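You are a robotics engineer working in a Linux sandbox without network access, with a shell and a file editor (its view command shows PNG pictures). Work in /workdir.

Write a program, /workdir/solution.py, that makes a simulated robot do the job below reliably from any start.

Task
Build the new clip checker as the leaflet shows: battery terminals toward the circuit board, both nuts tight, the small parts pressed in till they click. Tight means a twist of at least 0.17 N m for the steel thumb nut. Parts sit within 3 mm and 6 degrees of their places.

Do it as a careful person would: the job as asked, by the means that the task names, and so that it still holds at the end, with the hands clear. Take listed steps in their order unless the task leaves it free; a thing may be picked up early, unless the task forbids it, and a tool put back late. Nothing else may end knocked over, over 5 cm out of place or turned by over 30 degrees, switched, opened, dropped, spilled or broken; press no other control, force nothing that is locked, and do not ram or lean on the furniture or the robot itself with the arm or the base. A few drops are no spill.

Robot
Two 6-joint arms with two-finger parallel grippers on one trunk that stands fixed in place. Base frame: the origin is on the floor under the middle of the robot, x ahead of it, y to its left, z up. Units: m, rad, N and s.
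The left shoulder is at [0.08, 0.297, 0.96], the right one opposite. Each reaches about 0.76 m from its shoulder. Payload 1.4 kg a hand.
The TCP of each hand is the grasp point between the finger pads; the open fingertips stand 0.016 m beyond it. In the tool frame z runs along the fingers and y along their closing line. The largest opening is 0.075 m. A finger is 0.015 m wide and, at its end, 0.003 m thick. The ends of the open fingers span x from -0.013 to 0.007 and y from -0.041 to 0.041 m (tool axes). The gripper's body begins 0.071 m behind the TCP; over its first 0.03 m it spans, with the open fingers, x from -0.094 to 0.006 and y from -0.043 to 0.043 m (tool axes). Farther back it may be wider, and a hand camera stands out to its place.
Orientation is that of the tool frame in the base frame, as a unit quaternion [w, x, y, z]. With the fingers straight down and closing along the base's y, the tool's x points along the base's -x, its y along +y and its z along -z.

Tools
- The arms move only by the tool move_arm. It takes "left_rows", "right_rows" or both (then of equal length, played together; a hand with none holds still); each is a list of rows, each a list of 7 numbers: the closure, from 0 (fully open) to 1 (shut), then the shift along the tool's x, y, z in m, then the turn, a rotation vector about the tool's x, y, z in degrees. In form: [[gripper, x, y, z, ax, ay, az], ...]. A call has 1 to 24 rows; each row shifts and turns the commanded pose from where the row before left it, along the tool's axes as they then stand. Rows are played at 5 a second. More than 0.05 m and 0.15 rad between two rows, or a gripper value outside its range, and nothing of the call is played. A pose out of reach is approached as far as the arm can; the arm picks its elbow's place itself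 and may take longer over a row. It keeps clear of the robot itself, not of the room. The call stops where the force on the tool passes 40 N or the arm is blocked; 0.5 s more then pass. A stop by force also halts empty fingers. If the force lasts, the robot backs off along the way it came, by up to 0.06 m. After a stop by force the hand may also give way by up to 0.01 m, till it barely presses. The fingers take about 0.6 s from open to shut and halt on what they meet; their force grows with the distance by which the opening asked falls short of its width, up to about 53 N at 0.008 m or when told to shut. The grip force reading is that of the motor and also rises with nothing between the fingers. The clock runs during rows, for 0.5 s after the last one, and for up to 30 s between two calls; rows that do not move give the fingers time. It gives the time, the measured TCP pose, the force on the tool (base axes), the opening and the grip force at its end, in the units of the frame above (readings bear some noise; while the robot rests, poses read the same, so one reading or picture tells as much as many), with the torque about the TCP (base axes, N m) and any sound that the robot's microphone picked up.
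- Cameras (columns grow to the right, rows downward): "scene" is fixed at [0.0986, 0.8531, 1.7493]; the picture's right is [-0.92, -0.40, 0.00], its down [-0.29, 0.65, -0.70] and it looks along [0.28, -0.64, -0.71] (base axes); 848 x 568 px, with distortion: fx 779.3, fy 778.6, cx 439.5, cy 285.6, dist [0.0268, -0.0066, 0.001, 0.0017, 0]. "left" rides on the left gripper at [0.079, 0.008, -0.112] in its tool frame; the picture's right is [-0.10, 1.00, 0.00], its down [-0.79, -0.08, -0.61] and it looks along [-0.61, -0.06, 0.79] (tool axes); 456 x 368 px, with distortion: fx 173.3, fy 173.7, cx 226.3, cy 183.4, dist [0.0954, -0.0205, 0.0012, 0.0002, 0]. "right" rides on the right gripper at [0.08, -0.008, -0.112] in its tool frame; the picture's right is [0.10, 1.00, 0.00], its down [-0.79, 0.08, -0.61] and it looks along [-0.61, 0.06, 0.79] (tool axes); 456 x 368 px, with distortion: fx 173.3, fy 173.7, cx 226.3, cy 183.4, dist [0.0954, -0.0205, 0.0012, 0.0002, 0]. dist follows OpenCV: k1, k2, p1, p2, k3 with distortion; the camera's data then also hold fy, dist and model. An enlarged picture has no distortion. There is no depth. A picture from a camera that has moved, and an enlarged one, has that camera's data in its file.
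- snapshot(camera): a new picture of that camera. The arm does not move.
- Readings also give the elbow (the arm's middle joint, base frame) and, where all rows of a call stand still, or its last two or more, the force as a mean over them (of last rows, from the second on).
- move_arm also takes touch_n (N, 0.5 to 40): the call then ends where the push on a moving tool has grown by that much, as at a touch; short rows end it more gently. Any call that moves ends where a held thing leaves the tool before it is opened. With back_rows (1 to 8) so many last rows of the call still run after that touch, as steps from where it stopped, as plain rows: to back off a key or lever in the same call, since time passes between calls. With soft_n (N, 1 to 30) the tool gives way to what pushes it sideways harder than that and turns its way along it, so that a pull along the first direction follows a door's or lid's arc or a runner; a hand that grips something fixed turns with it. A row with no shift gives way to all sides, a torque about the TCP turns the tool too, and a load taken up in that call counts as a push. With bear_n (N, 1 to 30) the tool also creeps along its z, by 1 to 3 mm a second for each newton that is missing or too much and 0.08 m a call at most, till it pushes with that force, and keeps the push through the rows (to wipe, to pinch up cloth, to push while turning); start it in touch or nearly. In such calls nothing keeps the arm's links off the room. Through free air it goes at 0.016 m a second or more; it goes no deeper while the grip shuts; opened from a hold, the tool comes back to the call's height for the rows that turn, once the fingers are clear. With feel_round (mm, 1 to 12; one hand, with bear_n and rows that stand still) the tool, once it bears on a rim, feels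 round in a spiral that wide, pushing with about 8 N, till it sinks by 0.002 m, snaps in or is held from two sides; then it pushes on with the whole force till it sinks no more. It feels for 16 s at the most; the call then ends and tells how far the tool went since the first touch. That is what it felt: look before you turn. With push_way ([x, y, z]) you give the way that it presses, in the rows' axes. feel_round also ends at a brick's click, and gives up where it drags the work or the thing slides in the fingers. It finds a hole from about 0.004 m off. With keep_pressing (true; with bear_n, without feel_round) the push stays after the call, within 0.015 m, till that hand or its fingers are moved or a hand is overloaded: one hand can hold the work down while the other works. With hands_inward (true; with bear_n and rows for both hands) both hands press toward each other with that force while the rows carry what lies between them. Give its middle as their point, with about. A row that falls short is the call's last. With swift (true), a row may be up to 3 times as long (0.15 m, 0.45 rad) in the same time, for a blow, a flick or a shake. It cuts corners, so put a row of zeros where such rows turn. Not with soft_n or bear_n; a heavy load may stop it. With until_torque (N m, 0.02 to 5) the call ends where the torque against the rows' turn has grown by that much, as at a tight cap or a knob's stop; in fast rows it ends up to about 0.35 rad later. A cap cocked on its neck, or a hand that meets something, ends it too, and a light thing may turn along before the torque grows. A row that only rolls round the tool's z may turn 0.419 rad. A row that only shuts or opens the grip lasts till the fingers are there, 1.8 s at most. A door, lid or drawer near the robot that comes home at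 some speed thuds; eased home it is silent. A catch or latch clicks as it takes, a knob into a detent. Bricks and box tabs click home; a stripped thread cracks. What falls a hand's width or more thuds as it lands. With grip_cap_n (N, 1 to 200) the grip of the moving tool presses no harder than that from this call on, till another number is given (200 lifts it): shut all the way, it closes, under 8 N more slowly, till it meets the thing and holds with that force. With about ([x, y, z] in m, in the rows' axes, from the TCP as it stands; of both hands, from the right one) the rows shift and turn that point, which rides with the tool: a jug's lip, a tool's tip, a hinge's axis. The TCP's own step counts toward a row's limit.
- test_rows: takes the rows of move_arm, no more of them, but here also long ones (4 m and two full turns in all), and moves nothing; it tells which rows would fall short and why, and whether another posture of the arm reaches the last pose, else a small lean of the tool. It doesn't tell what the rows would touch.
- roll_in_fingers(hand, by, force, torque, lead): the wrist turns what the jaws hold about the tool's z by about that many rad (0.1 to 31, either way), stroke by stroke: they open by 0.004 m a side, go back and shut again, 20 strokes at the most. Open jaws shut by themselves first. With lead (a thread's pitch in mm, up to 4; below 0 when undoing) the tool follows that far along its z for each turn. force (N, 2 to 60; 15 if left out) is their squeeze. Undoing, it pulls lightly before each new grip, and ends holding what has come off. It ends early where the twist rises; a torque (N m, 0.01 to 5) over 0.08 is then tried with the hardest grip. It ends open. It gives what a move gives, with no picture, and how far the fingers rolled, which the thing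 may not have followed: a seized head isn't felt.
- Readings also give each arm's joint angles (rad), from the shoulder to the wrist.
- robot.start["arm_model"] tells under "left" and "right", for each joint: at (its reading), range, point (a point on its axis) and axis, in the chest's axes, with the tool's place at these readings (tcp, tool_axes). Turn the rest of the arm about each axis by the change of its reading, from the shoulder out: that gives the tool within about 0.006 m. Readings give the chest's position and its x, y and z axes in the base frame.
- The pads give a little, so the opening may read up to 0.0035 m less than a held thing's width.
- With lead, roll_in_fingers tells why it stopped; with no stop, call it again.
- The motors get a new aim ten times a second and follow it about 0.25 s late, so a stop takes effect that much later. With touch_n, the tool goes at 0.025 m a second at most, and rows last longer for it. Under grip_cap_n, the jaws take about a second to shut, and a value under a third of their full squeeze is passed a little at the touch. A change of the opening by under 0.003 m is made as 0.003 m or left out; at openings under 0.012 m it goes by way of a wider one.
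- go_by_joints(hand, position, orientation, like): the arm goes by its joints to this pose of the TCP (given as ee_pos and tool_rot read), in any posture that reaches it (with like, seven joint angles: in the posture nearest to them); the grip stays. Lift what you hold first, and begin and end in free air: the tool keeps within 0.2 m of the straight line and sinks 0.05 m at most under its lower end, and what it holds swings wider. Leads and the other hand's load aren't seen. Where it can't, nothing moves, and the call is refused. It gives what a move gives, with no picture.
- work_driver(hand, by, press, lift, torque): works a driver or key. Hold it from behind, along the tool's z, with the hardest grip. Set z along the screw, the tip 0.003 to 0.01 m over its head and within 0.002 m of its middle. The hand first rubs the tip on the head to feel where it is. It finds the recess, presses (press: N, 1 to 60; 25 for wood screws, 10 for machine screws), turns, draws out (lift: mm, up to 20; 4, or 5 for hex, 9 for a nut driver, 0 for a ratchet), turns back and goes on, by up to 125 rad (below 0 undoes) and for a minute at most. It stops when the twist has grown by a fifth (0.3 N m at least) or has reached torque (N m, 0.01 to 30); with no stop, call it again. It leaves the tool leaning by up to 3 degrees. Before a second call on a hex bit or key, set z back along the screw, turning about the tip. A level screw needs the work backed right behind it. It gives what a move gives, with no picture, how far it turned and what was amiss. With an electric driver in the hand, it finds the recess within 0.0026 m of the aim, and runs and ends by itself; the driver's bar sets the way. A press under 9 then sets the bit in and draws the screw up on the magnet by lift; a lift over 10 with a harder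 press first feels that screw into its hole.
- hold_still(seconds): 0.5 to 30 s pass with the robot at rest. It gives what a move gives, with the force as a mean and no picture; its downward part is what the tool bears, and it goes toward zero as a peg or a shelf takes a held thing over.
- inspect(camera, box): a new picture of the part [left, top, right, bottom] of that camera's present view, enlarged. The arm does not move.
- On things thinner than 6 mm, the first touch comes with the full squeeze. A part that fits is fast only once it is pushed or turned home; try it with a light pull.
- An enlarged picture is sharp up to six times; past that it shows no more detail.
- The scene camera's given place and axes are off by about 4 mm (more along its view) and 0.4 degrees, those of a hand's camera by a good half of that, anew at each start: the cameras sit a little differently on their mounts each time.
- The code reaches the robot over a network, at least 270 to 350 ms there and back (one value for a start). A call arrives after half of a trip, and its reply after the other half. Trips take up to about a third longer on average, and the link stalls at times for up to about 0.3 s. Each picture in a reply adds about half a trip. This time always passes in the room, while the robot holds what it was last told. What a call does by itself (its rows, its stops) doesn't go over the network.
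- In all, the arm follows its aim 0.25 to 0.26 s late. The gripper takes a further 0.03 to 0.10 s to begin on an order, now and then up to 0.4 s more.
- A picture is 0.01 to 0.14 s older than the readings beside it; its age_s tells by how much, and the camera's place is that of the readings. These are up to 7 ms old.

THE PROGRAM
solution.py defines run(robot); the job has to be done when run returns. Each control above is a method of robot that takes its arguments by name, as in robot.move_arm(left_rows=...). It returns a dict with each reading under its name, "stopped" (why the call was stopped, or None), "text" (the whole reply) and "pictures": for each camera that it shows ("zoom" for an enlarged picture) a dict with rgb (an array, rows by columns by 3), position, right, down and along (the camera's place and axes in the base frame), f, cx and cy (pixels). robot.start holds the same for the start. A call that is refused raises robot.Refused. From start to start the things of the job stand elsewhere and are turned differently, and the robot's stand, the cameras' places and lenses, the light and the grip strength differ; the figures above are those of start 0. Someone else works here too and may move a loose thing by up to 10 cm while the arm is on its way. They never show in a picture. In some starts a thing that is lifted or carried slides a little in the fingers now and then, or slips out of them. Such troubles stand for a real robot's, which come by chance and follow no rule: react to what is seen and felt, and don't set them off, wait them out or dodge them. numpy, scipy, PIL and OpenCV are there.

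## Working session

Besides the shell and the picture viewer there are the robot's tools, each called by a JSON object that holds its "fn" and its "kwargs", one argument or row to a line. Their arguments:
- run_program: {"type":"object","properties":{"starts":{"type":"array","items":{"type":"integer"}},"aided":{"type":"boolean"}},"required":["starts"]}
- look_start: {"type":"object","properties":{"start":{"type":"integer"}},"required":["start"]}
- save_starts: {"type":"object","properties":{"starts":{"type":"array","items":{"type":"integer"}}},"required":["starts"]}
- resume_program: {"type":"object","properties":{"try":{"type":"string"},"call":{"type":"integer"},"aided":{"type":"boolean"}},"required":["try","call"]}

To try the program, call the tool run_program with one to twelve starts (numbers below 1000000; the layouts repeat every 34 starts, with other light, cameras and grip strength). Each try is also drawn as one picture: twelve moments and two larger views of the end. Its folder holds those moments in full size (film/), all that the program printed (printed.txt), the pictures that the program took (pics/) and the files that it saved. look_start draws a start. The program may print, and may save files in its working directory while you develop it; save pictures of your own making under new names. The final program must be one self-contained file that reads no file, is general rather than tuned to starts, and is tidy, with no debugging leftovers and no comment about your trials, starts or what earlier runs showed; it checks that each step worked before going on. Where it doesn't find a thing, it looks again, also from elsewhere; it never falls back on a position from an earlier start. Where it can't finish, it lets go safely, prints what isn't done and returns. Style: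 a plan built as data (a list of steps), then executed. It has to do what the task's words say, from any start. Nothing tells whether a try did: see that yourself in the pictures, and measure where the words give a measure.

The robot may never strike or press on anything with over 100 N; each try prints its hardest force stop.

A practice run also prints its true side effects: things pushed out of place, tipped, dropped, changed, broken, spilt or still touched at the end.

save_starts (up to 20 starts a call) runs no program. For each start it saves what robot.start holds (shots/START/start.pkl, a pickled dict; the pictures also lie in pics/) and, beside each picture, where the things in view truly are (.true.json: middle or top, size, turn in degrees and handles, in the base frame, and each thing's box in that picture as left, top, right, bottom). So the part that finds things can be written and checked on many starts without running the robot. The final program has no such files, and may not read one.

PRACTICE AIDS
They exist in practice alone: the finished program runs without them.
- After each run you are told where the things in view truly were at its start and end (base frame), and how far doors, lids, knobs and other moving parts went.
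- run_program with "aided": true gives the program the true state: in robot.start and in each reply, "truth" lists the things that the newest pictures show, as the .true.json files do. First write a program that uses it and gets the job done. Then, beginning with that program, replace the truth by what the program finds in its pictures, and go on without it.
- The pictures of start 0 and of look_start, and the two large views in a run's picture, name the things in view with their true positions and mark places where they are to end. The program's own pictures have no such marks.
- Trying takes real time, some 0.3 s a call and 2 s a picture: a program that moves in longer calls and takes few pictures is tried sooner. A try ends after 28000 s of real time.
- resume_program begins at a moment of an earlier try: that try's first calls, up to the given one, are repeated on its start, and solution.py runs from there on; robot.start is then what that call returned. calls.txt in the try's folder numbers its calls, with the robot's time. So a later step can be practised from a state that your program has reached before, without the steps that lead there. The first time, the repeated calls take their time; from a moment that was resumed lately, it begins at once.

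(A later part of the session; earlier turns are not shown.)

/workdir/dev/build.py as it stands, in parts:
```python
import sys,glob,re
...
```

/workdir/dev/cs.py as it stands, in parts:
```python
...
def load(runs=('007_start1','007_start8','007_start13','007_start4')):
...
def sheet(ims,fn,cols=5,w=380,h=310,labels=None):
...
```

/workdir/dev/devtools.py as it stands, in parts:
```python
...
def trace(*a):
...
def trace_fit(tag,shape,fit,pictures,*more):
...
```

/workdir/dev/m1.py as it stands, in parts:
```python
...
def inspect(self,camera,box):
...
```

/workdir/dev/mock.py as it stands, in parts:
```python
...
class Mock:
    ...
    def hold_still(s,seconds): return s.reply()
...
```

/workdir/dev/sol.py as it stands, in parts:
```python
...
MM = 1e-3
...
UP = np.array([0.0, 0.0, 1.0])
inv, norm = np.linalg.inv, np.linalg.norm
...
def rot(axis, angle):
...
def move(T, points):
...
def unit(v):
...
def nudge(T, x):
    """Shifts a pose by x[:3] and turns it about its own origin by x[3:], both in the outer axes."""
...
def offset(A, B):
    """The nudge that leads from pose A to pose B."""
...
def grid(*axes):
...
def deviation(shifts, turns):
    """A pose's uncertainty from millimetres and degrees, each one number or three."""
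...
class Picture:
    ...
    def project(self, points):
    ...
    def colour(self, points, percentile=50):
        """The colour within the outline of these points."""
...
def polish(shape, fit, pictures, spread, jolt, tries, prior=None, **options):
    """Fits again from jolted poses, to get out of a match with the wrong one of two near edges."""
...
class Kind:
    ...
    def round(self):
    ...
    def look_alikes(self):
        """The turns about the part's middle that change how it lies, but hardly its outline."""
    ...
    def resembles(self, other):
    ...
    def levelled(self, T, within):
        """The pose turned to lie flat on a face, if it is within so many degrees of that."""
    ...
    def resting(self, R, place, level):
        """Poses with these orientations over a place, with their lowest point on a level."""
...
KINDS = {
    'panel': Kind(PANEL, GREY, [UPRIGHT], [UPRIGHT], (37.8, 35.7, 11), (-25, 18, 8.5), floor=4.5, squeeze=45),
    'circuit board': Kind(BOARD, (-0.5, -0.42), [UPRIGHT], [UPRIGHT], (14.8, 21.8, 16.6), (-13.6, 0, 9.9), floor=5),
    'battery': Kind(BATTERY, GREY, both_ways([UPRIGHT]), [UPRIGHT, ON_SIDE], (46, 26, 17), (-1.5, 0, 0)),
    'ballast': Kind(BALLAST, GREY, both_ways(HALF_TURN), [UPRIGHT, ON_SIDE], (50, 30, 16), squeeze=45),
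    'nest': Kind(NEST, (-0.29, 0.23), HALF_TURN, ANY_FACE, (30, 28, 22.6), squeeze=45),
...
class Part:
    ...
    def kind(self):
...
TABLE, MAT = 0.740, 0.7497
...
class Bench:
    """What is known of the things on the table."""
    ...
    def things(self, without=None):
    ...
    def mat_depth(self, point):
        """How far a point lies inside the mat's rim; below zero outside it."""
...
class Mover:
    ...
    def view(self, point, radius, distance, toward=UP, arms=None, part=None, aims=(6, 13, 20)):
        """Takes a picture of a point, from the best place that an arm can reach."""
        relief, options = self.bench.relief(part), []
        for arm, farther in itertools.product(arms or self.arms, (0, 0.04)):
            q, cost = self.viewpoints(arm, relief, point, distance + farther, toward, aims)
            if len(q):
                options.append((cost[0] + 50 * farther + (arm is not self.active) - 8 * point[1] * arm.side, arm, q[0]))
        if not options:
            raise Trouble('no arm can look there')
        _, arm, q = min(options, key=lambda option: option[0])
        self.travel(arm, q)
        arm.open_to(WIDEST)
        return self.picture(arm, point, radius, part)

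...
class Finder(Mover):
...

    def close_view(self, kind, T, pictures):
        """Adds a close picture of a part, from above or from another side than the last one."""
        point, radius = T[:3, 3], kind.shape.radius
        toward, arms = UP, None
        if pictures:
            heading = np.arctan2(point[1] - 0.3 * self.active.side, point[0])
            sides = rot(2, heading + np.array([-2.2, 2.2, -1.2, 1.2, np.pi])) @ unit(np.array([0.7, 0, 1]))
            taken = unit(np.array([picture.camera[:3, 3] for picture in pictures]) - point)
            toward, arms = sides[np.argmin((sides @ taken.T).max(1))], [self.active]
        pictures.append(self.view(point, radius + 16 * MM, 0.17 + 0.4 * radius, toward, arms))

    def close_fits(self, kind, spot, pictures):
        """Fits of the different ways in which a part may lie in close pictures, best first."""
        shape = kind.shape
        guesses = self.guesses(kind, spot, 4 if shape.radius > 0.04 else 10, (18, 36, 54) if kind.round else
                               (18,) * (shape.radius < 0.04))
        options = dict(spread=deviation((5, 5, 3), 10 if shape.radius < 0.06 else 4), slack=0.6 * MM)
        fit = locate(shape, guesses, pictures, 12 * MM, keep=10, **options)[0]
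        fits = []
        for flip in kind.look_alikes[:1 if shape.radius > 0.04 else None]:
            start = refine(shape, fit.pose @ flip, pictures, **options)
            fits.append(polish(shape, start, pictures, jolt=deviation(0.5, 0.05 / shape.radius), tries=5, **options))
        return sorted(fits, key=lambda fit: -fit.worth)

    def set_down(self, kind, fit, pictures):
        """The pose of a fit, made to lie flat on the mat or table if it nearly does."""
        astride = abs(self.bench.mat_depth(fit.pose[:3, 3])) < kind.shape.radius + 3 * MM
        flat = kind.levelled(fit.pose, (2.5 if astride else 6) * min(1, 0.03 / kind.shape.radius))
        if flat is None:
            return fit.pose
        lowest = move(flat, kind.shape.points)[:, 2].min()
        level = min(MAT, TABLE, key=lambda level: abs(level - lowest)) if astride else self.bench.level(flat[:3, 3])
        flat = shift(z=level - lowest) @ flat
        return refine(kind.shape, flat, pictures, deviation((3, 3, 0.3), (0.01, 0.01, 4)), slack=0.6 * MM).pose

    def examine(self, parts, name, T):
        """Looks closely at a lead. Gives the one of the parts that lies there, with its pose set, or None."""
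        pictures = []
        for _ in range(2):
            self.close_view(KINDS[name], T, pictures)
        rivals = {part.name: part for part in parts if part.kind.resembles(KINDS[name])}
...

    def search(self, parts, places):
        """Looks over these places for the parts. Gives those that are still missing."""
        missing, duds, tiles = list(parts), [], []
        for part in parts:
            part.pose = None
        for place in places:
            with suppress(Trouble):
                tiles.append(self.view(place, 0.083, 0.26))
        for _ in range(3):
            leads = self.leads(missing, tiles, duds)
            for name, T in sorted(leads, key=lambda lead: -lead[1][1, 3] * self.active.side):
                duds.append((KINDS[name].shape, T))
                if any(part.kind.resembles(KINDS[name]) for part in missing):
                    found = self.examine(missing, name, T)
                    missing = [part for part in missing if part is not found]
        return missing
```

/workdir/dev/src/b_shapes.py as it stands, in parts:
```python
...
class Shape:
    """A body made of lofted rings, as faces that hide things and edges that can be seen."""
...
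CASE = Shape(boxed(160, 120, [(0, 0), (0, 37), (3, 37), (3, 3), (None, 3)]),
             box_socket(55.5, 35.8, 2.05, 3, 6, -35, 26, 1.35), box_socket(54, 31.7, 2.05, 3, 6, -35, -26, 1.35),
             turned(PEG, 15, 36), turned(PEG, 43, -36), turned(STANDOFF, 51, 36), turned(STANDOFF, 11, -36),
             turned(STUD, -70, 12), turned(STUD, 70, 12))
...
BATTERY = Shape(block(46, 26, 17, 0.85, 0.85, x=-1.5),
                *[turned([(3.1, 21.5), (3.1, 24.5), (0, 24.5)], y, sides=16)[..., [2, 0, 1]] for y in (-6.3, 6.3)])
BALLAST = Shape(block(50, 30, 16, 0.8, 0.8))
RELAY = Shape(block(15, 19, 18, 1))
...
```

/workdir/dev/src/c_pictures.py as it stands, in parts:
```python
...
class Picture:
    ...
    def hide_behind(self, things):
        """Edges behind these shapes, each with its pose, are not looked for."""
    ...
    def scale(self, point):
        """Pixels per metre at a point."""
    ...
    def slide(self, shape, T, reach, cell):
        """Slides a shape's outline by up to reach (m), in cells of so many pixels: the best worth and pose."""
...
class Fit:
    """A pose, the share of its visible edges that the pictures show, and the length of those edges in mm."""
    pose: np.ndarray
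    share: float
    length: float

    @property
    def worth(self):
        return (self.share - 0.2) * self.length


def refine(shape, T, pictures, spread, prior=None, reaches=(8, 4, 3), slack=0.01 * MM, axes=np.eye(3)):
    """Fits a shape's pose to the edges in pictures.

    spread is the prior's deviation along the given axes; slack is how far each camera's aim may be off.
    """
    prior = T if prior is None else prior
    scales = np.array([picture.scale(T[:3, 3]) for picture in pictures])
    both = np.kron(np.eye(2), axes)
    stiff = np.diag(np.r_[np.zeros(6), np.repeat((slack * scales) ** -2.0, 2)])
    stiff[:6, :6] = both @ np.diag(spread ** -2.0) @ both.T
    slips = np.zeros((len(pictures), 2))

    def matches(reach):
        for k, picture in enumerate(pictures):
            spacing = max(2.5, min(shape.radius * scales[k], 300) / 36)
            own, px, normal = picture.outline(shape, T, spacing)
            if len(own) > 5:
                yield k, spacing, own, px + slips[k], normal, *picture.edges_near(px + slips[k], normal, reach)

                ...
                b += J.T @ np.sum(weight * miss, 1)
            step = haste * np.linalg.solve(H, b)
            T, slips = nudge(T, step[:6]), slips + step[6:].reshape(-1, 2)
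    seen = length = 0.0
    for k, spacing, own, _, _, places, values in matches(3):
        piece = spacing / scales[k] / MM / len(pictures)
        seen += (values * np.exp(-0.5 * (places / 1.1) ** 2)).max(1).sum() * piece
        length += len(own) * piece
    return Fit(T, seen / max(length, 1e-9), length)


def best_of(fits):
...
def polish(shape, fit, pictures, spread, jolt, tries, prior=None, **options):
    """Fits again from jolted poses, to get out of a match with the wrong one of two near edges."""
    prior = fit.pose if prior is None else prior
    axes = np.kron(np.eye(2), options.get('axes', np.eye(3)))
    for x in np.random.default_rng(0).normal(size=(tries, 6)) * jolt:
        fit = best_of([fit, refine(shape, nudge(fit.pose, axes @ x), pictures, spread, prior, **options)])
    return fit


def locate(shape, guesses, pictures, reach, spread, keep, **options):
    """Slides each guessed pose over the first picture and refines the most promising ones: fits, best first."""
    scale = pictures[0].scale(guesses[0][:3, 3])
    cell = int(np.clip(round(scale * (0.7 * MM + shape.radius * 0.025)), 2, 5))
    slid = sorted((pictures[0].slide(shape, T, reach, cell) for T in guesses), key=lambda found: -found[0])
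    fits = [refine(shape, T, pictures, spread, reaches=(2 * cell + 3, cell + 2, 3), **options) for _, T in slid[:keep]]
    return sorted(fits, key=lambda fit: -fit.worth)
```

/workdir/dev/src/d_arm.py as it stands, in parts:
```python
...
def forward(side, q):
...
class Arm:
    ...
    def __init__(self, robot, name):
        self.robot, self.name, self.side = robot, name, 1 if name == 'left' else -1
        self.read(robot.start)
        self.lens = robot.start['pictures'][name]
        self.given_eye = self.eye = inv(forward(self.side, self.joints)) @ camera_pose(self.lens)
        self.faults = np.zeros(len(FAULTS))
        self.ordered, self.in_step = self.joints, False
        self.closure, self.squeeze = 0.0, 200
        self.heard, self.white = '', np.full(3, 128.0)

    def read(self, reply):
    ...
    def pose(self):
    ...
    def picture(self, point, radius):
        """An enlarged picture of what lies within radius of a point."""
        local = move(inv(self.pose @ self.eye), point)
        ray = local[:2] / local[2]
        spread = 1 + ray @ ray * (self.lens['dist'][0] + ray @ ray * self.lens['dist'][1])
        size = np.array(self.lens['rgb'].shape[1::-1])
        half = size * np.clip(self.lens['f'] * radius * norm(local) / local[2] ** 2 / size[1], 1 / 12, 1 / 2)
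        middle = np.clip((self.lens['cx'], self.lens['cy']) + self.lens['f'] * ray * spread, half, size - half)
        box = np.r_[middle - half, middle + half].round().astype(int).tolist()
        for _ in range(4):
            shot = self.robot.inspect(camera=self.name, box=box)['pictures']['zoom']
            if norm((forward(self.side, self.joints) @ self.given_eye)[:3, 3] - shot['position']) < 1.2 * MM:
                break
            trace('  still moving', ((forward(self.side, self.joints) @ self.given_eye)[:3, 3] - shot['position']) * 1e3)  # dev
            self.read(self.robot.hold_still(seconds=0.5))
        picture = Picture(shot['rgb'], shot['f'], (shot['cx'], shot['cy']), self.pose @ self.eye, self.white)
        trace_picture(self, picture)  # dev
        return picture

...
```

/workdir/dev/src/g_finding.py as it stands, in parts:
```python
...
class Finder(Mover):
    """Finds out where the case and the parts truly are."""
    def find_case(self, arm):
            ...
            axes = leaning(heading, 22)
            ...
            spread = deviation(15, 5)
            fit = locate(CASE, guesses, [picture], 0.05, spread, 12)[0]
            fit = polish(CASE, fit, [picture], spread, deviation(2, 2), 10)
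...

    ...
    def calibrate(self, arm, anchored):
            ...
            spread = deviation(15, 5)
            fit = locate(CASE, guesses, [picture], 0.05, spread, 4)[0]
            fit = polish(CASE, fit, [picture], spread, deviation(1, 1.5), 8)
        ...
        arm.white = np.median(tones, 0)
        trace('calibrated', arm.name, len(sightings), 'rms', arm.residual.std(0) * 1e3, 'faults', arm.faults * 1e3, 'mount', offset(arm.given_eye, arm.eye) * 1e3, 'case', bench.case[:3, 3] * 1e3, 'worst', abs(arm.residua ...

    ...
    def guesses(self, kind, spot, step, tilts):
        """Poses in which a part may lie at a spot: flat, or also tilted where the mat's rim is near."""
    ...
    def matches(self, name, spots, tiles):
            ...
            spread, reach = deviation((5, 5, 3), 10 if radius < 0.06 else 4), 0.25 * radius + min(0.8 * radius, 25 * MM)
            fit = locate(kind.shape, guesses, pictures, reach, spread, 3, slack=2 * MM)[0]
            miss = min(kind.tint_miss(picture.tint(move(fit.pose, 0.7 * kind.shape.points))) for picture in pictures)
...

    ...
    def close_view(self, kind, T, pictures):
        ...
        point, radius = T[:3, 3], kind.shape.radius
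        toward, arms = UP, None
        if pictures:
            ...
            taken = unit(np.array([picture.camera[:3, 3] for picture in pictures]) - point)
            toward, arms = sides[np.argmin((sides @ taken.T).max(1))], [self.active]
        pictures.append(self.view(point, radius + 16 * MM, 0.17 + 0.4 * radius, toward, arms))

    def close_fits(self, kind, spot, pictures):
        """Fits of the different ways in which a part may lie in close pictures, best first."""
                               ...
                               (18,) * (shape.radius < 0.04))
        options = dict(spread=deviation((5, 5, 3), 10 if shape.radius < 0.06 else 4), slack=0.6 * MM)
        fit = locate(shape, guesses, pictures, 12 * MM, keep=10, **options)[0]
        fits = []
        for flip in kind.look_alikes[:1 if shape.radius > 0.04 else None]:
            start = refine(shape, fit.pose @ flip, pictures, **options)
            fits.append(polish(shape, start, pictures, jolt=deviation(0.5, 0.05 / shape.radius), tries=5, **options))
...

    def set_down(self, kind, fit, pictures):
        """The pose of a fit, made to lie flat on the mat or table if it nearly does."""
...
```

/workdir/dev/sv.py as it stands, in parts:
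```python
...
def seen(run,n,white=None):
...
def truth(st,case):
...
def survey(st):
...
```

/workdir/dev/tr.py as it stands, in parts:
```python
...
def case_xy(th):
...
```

View /workdir/dev/v.png

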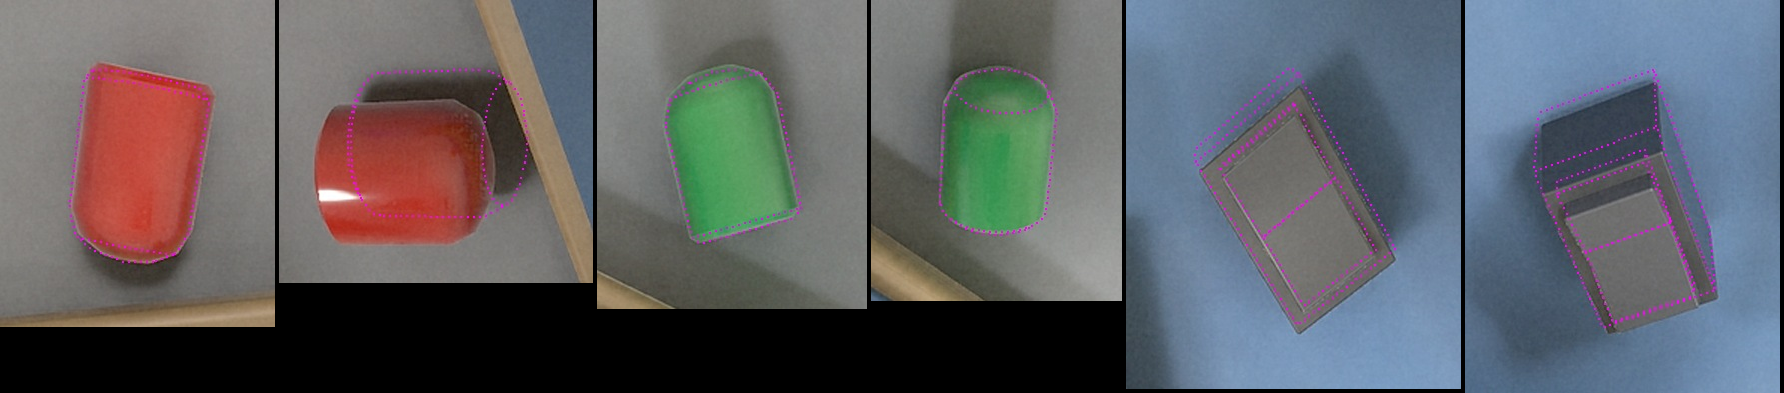

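```bash
cd /workdir/dev; python3 - <<'E'
import re,glob,numpy as np
for run in sorted(glob.glob('/workdir/runs/016_start*')):
    G={}
    for l in open(run+'/log.txt'):
        m=re.match(r'\[\d+s c(\d+)\]\s+still moving \[(.*)\]',l)
        if m: G.setdefault(m[1],[]).append(np.array(m[2].split(),float))
    d=np.array([np.linalg.norm(g[0]-g[-1]) for g in G.values() if len(g)>1]); n=np.array([np.linalg.norm(g[-1]) for g in G.values()])
    print(run[-8:],len(d),'first-last change pct',np.percentile(d,[50,90,99,100]).round(2),'norm',np.percentile(n,[0,50,100]).round(2))
E
cat mock.py | head -60
```

```text
_start16 41 first-last change pct [0.14 0.34 0.7  0.73] norm [1.22 1.69 2.56]
_start17 24 first-last change pct [0.12 0.35 0.69 0.75] norm [1.2  1.44 6.1 ]
_start19 56 first-last change pct [0.14 0.39 1.03 1.52] norm [1.24 1.92 3.06]
6_start4 20 first-last change pct [0.14 0.3  0.33 0.33] norm [1.22 1.49 2.64]
6_start6 48 first-last change pct [0.14 0.37 1.49 2.14] norm [1.23 1.81 2.54]
6_start8 46 first-last change pct [0.14 0.39 1.1  1.18] norm [1.23 1.86 2.71]
import sys,pickle,os,runpy; sys.path.insert(0,'/workdir/dev')
from kin import *
class Mock:
    class Refused(Exception): pass
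    def __init__(s,i):
        s.start=pickle.load(open(f'/workdir/shots/{i}/start.pkl','rb')); s.T={h:read_pose(s.start,h) for h in SIDE}; s.n=0; s.rows=0; s.pics=0; s.g={h:0 for h in SIDE}
    def reply(s):
        s.n+=1; r=dict(s.start,pictures={})
        for h in SIDE:
            x,y,z,w=Rotation.from_matrix(s.T[h][:3,:3]).as_quat(); r[h+'_ee_pos']=list(s.T[h][:3,3]); r[h+'_tool_rot']=[w,x,y,z]
            q,m=ik(h,s.T[h]); r[h+'_joint angles']=list(np.insert(q,2,0)); r[h+'_gripper_width']=0.075*(1-s.g[h])
        return r
    def go_by_joints(s,hand,position,orientation,**k):
        w,x,y,z=orientation; s.T[hand]=pose(Rotation.from_quat([x,y,z,w]).as_matrix(),position); assert ik(hand,s.T[hand])[1]>0; return s.reply()
    def move_arm(s,**k):
        for h in SIDE:
            rows=k.get(h+'_rows',[]); assert len(rows)<=24
            for r in rows:
                assert np.linalg.norm(r[1:4])<=0.05 and np.radians(np.linalg.norm(r[4:]))<=0.15,r
                s.T[h]=s.T[h]@pose(expm(np.radians(r[4:])),r[1:4]); s.rows+=1; s.g[h]=r[0]
                if ik(h,s.T[h])[1]<-0.02: print('unreachable',h,s.T[h][:3,3],ik(h,s.T[h])[0])
        return s.reply()
    def hold_still(s,seconds): return s.reply()
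    def inspect(s,camera,box): s.pics+=1; return dict(pictures={'zoom':s.start['pictures'][camera]})
    def snapshot(s,camera): s.pics+=1; return dict(pictures={camera:s.start['pictures'][camera]})
if __name__=='__main__':
    for i in sys.argv[1:]:
        os.makedirs(f'/tmp/mock_start{i}',exist_ok=True); os.chdir(f'/tmp/mock_start{i}')
        m=Mock(int(i)); runpy.run_path('/workdir/solution.py')['run'](m); print(i,'calls',m.n,'rows',m.rows,'pics',m.pics)
```

```bash
cd /workdir/dev; python3 - <<'E'
from sv import *
import json
for st in (8,10,11):
    for t in tr.things(st):
        if 'shirt' in t['name'] or 'nut' in t['name']: print(st,t['name'],np.round(np.array(t['centre'])-[*tr.case_xy(tr.things(st)),0],3),t.get('size'),t.get('turn'))
ims=[]
for st in (8,10,11):
    S,tiles,T=survey(st); x=max([a[1] for a in T if a[0]=='nut'],key=lambda p:p[1])
    p=min(tiles,key=lambda t:norm(t.project(x)/t.size-0.5)); ims.append(p.rgb)
sheet(ims,'/workdir/dev/v.png',3,456,373)
E
```

```text
8 steel thumb nut [-0.19  0.12  0.76] [0.025, 0.025, 0.014] None
8 steel thumb nut [-0.17  0.29  0.75] [0.025, 0.025, 0.014] None
8 orange t-shirt [-0.05  0.37  0.77] None None
10 steel thumb nut [-0.09  0.15  0.76] [0.025, 0.025, 0.014] None
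10 steel thumb nut [-0.16  0.29  0.75] [0.025, 0.025, 0.014] None
11 steel thumb nut [-0.14  0.29  0.75] [0.025, 0.025, 0.014] None
11 steel thumb nut [-0.21  0.05  0.75] [0.025, 0.025, 0.014] None
11 folded blue t-shirt [-0.06 -0.38  0.77] [0.18, 0.199, 0.02] None
11 folded green t-shirt [-0.05 -0.37  0.75] [0.18, 0.199, 0.02] None
```

View /workdir/dev/v.png

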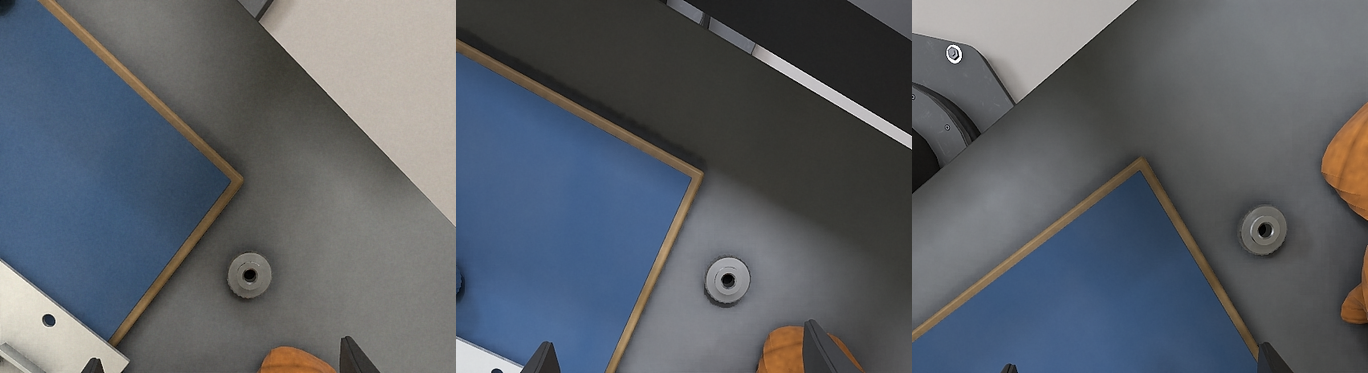

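```bash
cd /workdir/dev; python3 - <<'E'
import re
def sub(f,a,b,n=1):
    s=open(f).read(); assert s.count(a)>=1,(f,a); open(f,'w').write(s.replace(a,b,n))
# stillness check out
sub('src/d_arm.py','''        for _ in range(4):
            shot = self.robot.inspect(camera=self.name, box=box)['pictures']['zoom']
            if norm((forward(self.side, self.joints) @ self.given_eye)[:3, 3] - shot['position']) < 1.2 * MM:
                break
            trace('  still moving', ((forward(self.side, self.joints) @ self.given_eye)[:3, 3] - shot['position']) * 1e3)  # dev
            self.read(self.robot.hold_still(seconds=0.5))
''','''        shot = self.robot.inspect(camera=self.name, box=box)['pictures']['zoom']
''')
sub('src/d_arm.py','self.given_eye = self.eye = inv(','self.eye = inv(')
sub('src/g_finding.py',"'mount', offset(arm.given_eye, arm.eye) * 1e3, ","")
# slips
sub('src/c_pictures.py','''    """A pose, the share of its visible edges that the pictures show, and the length of those edges in mm."""
    pose: np.ndarray
    share: float
    length: float
''','''    """A pose, the share of its visible edges that the pictures show, and the length of those edges in mm.

    slips tells by how many pixels each picture lies off.
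    """
    pose: np.ndarray
    share: float
    length: float
    slips: np.ndarray
''')
sub('src/c_pictures.py','reaches=(8, 4, 3), slack=0.01 * MM, axes=np.eye(3)):','reaches=(8, 4, 3), slack=0.01 * MM, axes=np.eye(3), slips=0.0):')
sub('src/c_pictures.py','slips = np.zeros((len(pictures), 2))','slips = slips + np.zeros((len(pictures), 2))')
sub('src/c_pictures.py','return Fit(T, seen / max(length, 1e-9), length)','return Fit(T, seen / max(length, 1e-9), length, slips)')
sub('src/c_pictures.py','''        fit = best_of([fit, refine(shape, nudge(fit.pose, axes @ x), pictures, spread, prior, **options)])''','''        start = nudge(fit.pose, axes @ x)
        fit = best_of([fit, refine(shape, start, pictures, spread, prior, slips=fit.slips, **options)])''')
s=open('src/c_pictures.py').read(); i=s.index('def locate(')
open('src/c_pictures.py','w').write(s[:i]+'''def locate(shape, guesses, pictures, reach, spread, keep, **options):
    """Slides each guessed pose over the pictures and refines the most promising ones. Gives the best fit."""
    first = pictures[0]
    cell = int(np.clip(round(first.scale(guesses[0][:3, 3]) * (0.7 * MM + shape.radius * 0.025)), 2, 5))
    leaders = sorted((first.slide(shape, T, reach, cell) for T in guesses), key=lambda slid: -slid[0])
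    starts = []
    for worth, T in leaders[:keep * len(pictures)]:
        slips = [(0, 0)]
        for picture in pictures[1:]:
            more, there = picture.slide(shape, T, 6 * MM, cell)
            worth += more
            slips.append(picture.project(there[:3, 3]) - picture.project(T[:3, 3]))
        starts.append((worth, T, np.array(slips)))
    return best_of(refine(shape, T, pictures, spread, reaches=(2 * cell + 3, cell + 2, 3), slips=slips, **options)
                   for _, T, slips in sorted(starts, key=lambda start: -start[0])[:keep])
''')
f='src/g_finding.py'
sub(f,'spread, 12)[0]','spread, 12)'); sub(f,'spread, 4)[0]','spread, 4)'); sub(f,'slack=2 * MM)[0]','slack=2 * MM)'); sub(f,'keep=10, **options)[0]','keep=10, **options)')
sub(f,"else 4), slack=0.6 * MM)","else 4), slack=1.5 * MM)")
sub(f,"start = refine(shape, fit.pose @ flip, pictures, **options)","start = refine(shape, fit.pose @ flip, pictures, slips=fit.slips, **options)")
sub(f,"toward, arms = UP, None","toward = UP")
sub(f,"toward, arms = sides[np.argmin((sides @ taken.T).max(1))], [self.active]","toward = sides[np.argmin((sides @ taken.T).max(1))]")
sub(f,"0.17 + 0.4 * radius, toward, arms))","0.17 + 0.4 * radius, toward))")
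E
cat > t30.py <<'E'
# re-run close fits on saved pictures of run 016
from sv import *
import re
sts=[int(a) for a in sys.argv[2:]]
for st in sts:
    run=f'/workdir/runs/{sys.argv[1]}_start{st}'
    S=pickle.load(open(run+'/survey.pkl','rb')); Tr=truth(st,S['case']); F=Finder.__new__(Finder); F.bench=Bench([],S['case']); out=[]; t0=time.time()
    for m in re.finditer(r'fit\d+ (.*?) pics \[(.*?)\] share (\S+) len \d+ at \[(.*?)\] tilt (\S+) lead',open(run+'/log.txt').read()):
        name=m[1]; kind=KINDS[name]; pics=[seen(run,int(n),S['white']) for n in m[2].split(',')]
        for p in pics: p.hide_behind([p.hand,(CASE,S['case'])])
        w=F.close_fits(kind,np.array(m[4].split(),float)*MM,pics); T=F.set_down(kind,w[0],pics)
        c=move(T,(kind.shape.low+kind.shape.high)/2); n,x,t=min([a for a in Tr if a[0]==name],key=lambda a:norm(a[1]-c)); d=(c-x)*1e3
        tilt=np.degrees(np.arccos(np.clip(w[0].pose[2,2],-1,1))); tt=t.get('tilt',0)
        if name in('key top','battery','ballast'): tilt=min(tilt,180-tilt); tt=min(tt,180-tt)
        out.append(f"{name[:3]} {m[3]}>{w[0].share:.2f}/{w[1].share if len(w)>1 else 0:.2f}{'*'*(len(pics)-2)} d{norm(d[:2]):.0f} z{d[2]:.0f}"+(f' T{tilt:.0f}/{tt}' if abs(tilt-tt)>2 else ''))
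    print(st,f'{time.time()-t0:.0f}s',' | '.join(out))
E
python3 build.py lib; (python3 t30.py 016 8 6 > /tmp/a.txt &  python3 t30.py 016 16 17 19 > /tmp/b.txt; wait); cat /tmp/a.txt /tmp/b.txt
```

```text
1188 lines
8 13s nut 0.61>0.61/0.59** d3 z1 | pan 0.59>0.59/0.00 d3 z-2 | nut 0.74>0.74/0.39 d2 z-0 | roc 0.47>0.56/0.47 d2 z-1 | bat 0.60>0.66/0.64* d3 z-2 | nes 0.61>0.61/0.43 d2 z-1 | bal 0.58>0.59/0.00 d4 z-5 | gre 0.44>0.49/0.33 d1 z-0 | key 0.72>0.73/0.29 d1 z1 | rel 0.62>0.79/0.53* d3 z-1 | cir 0.60>0.60/0.00 d1 z0 | ora 0.61>0.63/0.35 d2 z0 T88/90 | red 0.35>0.54/0.34 d4 z0 | buz 0.68>0.72/0.61 d1 z-0
6 12s roc 0.32>0.32/0.26 d507 z-11 T152/0 | gre 0.63>0.63/0.40 d2 z-0 | pan 0.55>0.60/0.00 d1 z-4 | bal 0.71>0.71/0.00 d1 z-2 | nut 0.72>0.73/0.49 d2 z-0 | key 0.46>0.68/0.23 d4 z0 | ora 0.60>0.65/0.40 d3 z0 | nes 0.65>0.68/0.50 d2 z-1 | cir 0.66>0.66/0.00 d1 z-2 | red 0.51>0.66/0.38 d4 z-0 T88/90 | bat 0.53>0.69/0.65 d4 z-2 | roc 0.63>0.62/0.52 d0 z-1 | rel 0.83>0.83/0.50 d4 z-3 | buz 0.77>0.77/0.56 d3 z-0 | nut 0.64>0.64/0.23 d3 z1
16 13s key 0.67>0.67/0.27 d1 z-0 | nut 0.67>0.67/0.36 d2 z0 | pan 0.61>0.60/0.00 d1 z-1 | nut 0.72>0.72/0.23 d1 z1 | ora 0.66>0.67/0.50 d1 z0 | red 0.63>0.64/0.35 d2 z-0 T88/90 | bal 0.61>0.60/0.00 d0 z-2 | gre 0.70>0.70/0.52 d3 z-0 | nes 0.66>0.66/0.47 d3 z-2 | buz 0.75>0.76/0.49 d2 z-0 | bat 0.68>0.69/0.65* d4 z-1 | cir 0.64>0.64/0.00 d3 z-8 | roc 0.59>0.38/0.41 d6 z-3 T30/35 | rel 0.58>0.68/0.61** d4 z-0
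17 11s key 0.48>0.49/0.28 d5 z0 | nes 0.76>0.76/0.58 d6 z-3 | pan 0.59>0.59/0.00 d4 z-4 | gre 0.47>0.55/0.38 d5 z-0 | nut 0.69>0.69/0.38 d3 z1 | rel 0.73>0.74/0.56 d3 z1 | nut 0.67>0.67/0.37 d3 z0 | bal 0.71>0.70/0.00 d3 z-3 | buz 0.77>0.77/0.55 d4 z-1 | roc 0.42>0.63/0.52 d1 z-1 | cir 0.52>0.52/0.00 d1 z-3 | red 0.55>0.57/0.36* d4 z-0 | bat 0.43>0.49/0.48** d3 z-1 | ora 0.63>0.63/0.41 d2 z-0
19 12s pan 0.59>0.59/0.00 d2 z-1 | nut 0.70>0.70/0.32 d2 z1 | nut 0.66>0.66/0.35 d2 z-0 | roc 0.55>0.67/0.50 d5 z-1 | rel 0.81>0.82/0.48 d1 z-1 | nes 0.65>0.65/0.49 d1 z-2 | ora 0.53>0.58/0.42 d3 z-1 | bal 0.48>0.59/0.00 d3 z-4 | key 0.67>0.67/0.27 d2 z-1 | gre 0.57>0.57/0.50 d3 z-0 | buz 0.74>0.75/0.53 d4 z-1 | red 0.59>0.60/0.47 d2 z-1 | cir 0.57>0.58/0.00 d3 z-3 | bat 0.59>0.60/0.54 d2 z-4
```

```bash
cd /workdir/dev; python3 - <<'E'
from sv import *
import re
ims=[];lab=[]
for st,nm in ((8,'battery'),(6,'battery'),(17,'battery'),(16,'battery'),(16,'rocker')):
    run=f'/workdir/runs/016_start{st}'
    m=re.search(rf'fit\d+ {nm} pics \[(.*?)\]',open(run+'/log.txt').read())
    for n in m[1].split(','): ims.append(seen(run,int(n)).rgb); lab.append(f'{st} {n}')
sheet(ims,'/workdir/dev/v.png',5,340,278,lab)
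E
```

```text
(no output)
```

View /workdir/dev/v.png

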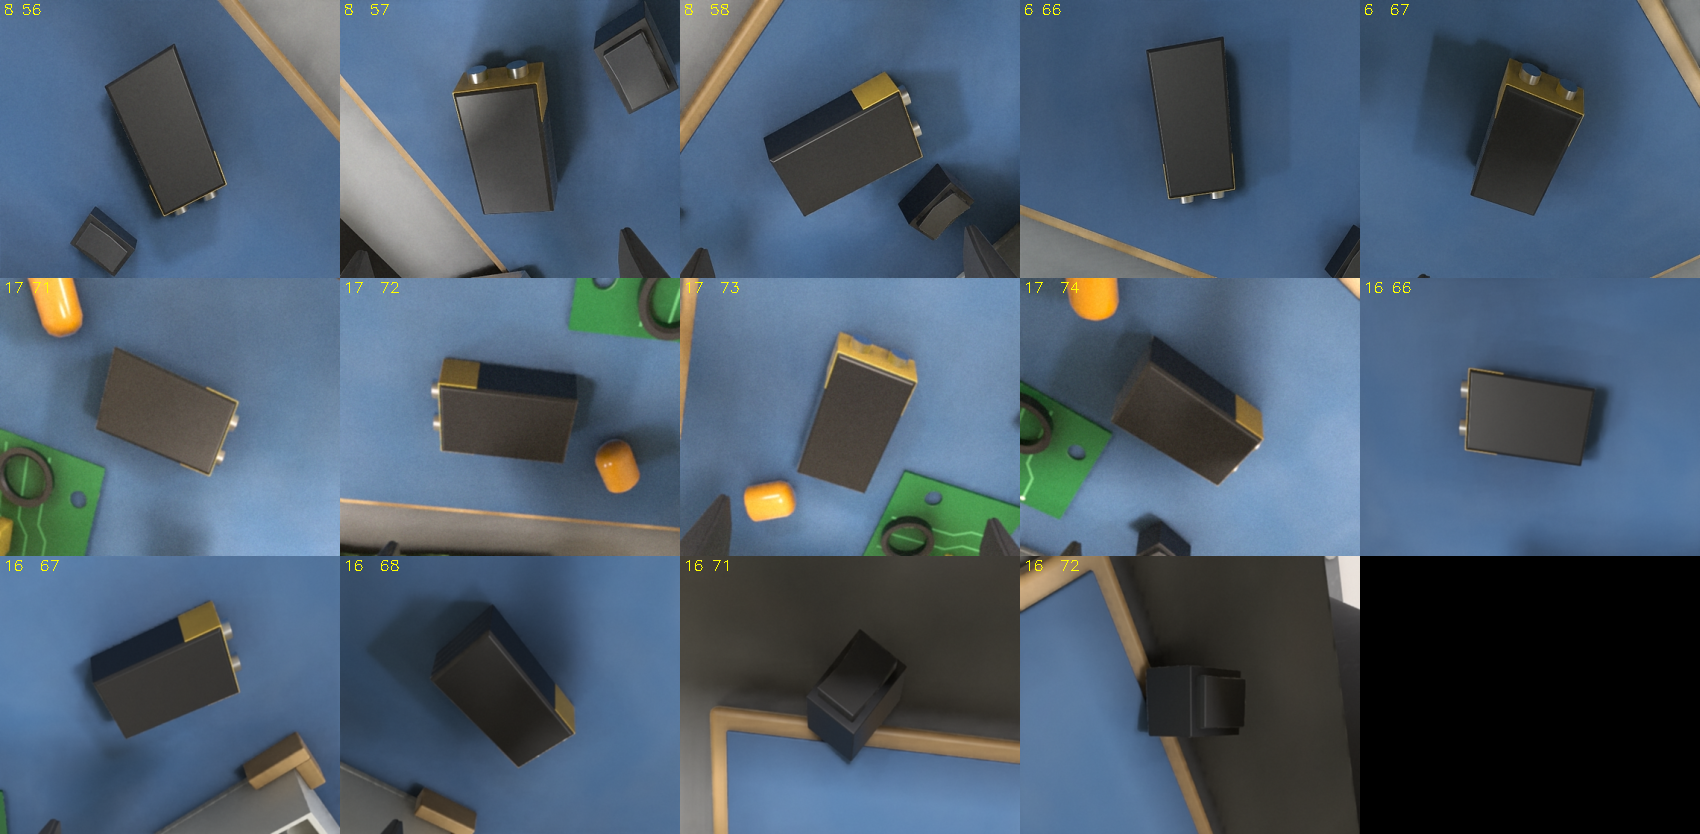

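```bash
cd /workdir/dev; cat > ed.py <<'E'
def sub(f,a,b,n=1):
    f='/workdir/dev/src/'+[x for x in __import__('os').listdir('/workdir/dev/src') if x.startswith(f)][0]
    s=open(f).read(); assert s.count(a)>=1,(f,a); open(f,'w').write(s.replace(a,b,n))
def cut(f,a,b,new):
    """replace from the start of a up to (not including) b; b=None: to the end"""
    f='/workdir/dev/src/'+[x for x in __import__('os').listdir('/workdir/dev/src') if x.startswith(f)][0]
    s=open(f).read(); i=s.index(a); j=len(s) if b is None else s.index(b,i+1); open(f,'w').write(s[:i]+new+s[j:])
E
python3 - <<'E'
from ed import *
sub('b_',"BALLAST = Shape(","GOLD_BAND = grid([10, 21.5], [-13, 13], [-7.5, 7.5]) * MM\nBALLAST = Shape(")
cut('g_','    def close_view(','    def search(','''    def close_view(self, kind, T, pictures):
        """Adds a close picture of a part, from above or from another side than the earlier ones."""
        point, radius, toward = T[:3, 3], kind.shape.radius, UP
        if pictures:
            heading = np.arctan2(point[1] - 0.3 * self.active.side, point[0])
            sides = rot(2, heading + np.array([-2.2, 2.2, -1.2, 1.2, np.pi])) @ unit(np.array([0.7, 0, 1]))
            taken = unit(np.array([picture.camera[:3, 3] for picture in pictures]) - point)
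            toward = sides[np.argmin((sides @ taken.T).max(1))]
        pictures.append(self.view(point, radius + 16 * MM, 0.17 + 0.4 * radius, toward))

    def close_fits(self, kind, spot, pictures):
        """Fits of the different ways in which a part may lie in close pictures, best first."""
        shape = kind.shape
        tilts = (18, 36, 54) if kind.round else (18, 36) if shape.radius < 0.03 else (18,) * (shape.radius < 0.04)
        options = dict(spread=deviation((5, 5, 3), 10 if shape.radius < 0.06 else 4), slack=1.5 * MM)
        fit = locate(shape, self.guesses(kind, spot, 4 if shape.radius > 0.04 else 10, tilts), pictures, 12 * MM,
                     keep=12, **options)
        fits = []
        for flip in kind.look_alikes[:1 if shape.radius > 0.04 else None]:
            start = refine(shape, fit.pose @ flip, pictures, slips=fit.slips, **options)
            fits.append(polish(shape, start, pictures, jolt=deviation(0.5, 0.05 / shape.radius), tries=5, **options))
        if shape is BATTERY:
            return [max(fits, key=lambda fit: sum(picture.colour(move(fit.pose, GOLD_BAND), 90) @ (1, 0, -1)
                                                  for picture in pictures))]
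        return sorted(fits, key=lambda fit: -fit.worth)

    def set_down(self, kind, fit, pictures):
        """The pose of a fit, made to rest on the mat or table, and to lie flat there if it nearly does."""
        astride = abs(self.bench.mat_depth(fit.pose[:3, 3])) < kind.shape.radius + 3 * MM
        flat = kind.levelled(fit.pose, (3 if astride else 8) * min(1, 0.03 / kind.shape.radius))
        T = fit.pose if flat is None else flat
        lowest = move(T, kind.shape.points)[:, 2].min()
        level = self.bench.level(T[:3, 3])
        if astride:
            level = TABLE if flat is None else min(MAT, TABLE, key=lambda level: abs(level - lowest))
        if flat is not None:
            T = refine(kind.shape, flat, pictures, deviation(3, (0.01, 0.01, 4)), slack=1.5 * MM, slips=fit.slips).pose
        return kind.resting(T[:3, :3], T[:3, 3], level)

    def examine(self, parts, name, T):
        """Looks closely at a lead. Gives the one of the parts that lies there, with its pose set, or None."""
        pictures = []
        for _ in range(2):
            self.close_view(KINDS[name], T, pictures)
        rivals = {part.name: part for part in parts if part.kind.resembles(KINDS[name])}
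        fits = {part: self.close_fits(part.kind, T[:3, 3], pictures) for part in rivals.values()}
        part = max(fits, key=lambda part: fits[part][0].share * fits[part][0].worth)
        ways = fits[part]
        while len(pictures) < 4 and (0.33 < ways[0].share < 0.47 or ways[1:] and ways[1].worth > 0.88 * ways[0].worth):
            self.close_view(part.kind, ways[0].pose, pictures)
            ways = self.close_fits(part.kind, ways[0].pose[:3, 3], pictures)
        trace_fit(part.name, part.kind.shape, ways[0], pictures, 'lead', name, 'ways', np.array([w.worth / ways[0].worth for w in ways[1:4]]), 'rivals', {p.name: round(float(f[0].share), 2) for p, f in fits.items() if p is not part})  # dev
        if ways[0].share > 0.38:
            part.pose = self.set_down(part.kind, ways[0], pictures)
            return part

''')
sub('g_','''                    found = self.examine(missing, name, T)
                    missing = [part for part in missing if part is not found]''','''                    with suppress(Trouble):
                        found = self.examine(missing, name, T)
                        missing = [part for part in missing if part is not found]''')
sub('f_','itertools.product(arms or self.arms, (0, 0.04))','itertools.product(arms or self.arms, (0, 0.04, 0.1))')
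E
sed -i 's/{w\[1\].share if len(w)>1 else 0:.2f}/{w[1].worth\/w[0].worth if len(w)>1 else 0:.2f}/' t30.py
python3 build.py lib; (python3 t30.py 016 8 6 > /tmp/a.txt &  python3 t30.py 016 16 17 19 > /tmp/b.txt; wait); cat /tmp/a.txt /tmp/b.txt
```

```text
1194 lines
8 15s nut 0.61>0.61/0.64** d2 z0 | pan 0.59>0.59/0.00 d3 z-0 | nut 0.74>0.74/0.51 d2 z-0 | roc 0.47>0.56/0.68 d1 z-0 | bat 0.60>0.66/0.00* d2 z0 | nes 0.61>0.61/0.66 d3 z0 | bal 0.58>0.59/0.00 d4 z-0 | gre 0.44>0.49/0.44 d1 z-0 | key 0.72>0.73/0.18 d1 z1 | rel 0.62>0.79/0.91* d3 z-0 | cir 0.60>0.60/0.00 d1 z-0 | ora 0.61>0.63/0.37 d2 z-0 T88/90 | red 0.35>0.54/0.43 d5 z-0 | buz 0.68>0.72/0.87 d2 z-0
6 14s roc 0.32>0.27/0.97 d500 z-7 T23/0 | gre 0.63>0.63/0.48 d2 z-0 | pan 0.55>0.60/0.00 d1 z-0 | bal 0.71>0.71/0.00 d1 z0 | nut 0.72>0.73/0.81 d2 z-0 | key 0.46>0.68/0.05 d3 z0 | ora 0.60>0.65/0.47 d2 z-0 | nes 0.65>0.68/0.75 d3 z0 | cir 0.66>0.66/0.00 d1 z-1 | red 0.51>0.66/0.43 d5 z-0 T88/90 | bat 0.53>0.69/0.00 d3 z0 | roc 0.63>0.62/0.68 d3 z-0 | rel 0.83>0.83/0.80 d3 z-0 | buz 0.77>0.77/0.84 d2 z0 | nut 0.64>0.64/0.07 d3 z1
16 15s key 0.67>0.67/0.12 d1 z1 | nut 0.67>0.67/0.51 d2 z-0 | pan 0.61>0.60/0.00 d1 z-0 | nut 0.72>0.72/0.08 d1 z1 | ora 0.66>0.67/0.60 d1 z-0 | red 0.63>0.64/0.36 d3 z-0 T88/90 | bal 0.61>0.60/0.00 d1 z-0 | gre 0.70>0.70/0.61 d3 z-0 | nes 0.66>0.66/0.70 d4 z0 | buz 0.75>0.76/0.70 d2 z-0 | bat 0.68>0.69/0.00* d3 z0 | cir 0.64>0.64/0.00 d2 z-10 | roc 0.59>0.59/0.66 d6 z-0 | rel 0.58>0.68/0.86** d6 z1
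17 13s key 0.48>0.49/0.25 d5 z-0 | nes 0.76>0.76/0.74 d6 z-0 | pan 0.59>0.59/0.00 d3 z-0 | gre 0.47>0.55/0.52 d6 z-0 | nut 0.69>0.69/0.54 d2 z-0 | rel 0.73>0.74/0.67 d4 z1 | nut 0.67>0.67/0.53 d3 z-0 | bal 0.71>0.70/0.00 d3 z-1 | buz 0.77>0.77/0.82 d5 z-0 | roc 0.42>0.63/0.67 d1 z-0 | cir 0.52>0.52/0.00 d1 z-0 | red 0.55>0.57/0.41* d4 z-0 | bat 0.43>0.49/0.00** d3 z0 | ora 0.63>0.63/0.51 d2 z-0
19 13s pan 0.59>0.59/0.00 d2 z-0 | nut 0.70>0.70/0.37 d2 z-0 | nut 0.66>0.66/0.49 d2 z-0 | roc 0.55>0.67/0.70 d4 z1 | rel 0.81>0.82/0.85 d0 z-0 | nes 0.65>0.65/0.64 d2 z0 | ora 0.53>0.58/0.53 d3 z-0 | bal 0.48>0.59/0.00 d3 z0 | key 0.67>0.67/0.15 d2 z0 | gre 0.57>0.57/0.75 d3 z-0 | buz 0.74>0.75/0.82 d5 z-0 | red 0.59>0.60/0.64 d2 z-0 | cir 0.57>0.58/0.00 d4 z-0 | bat 0.59>0.60/0.00 d2 z1
```

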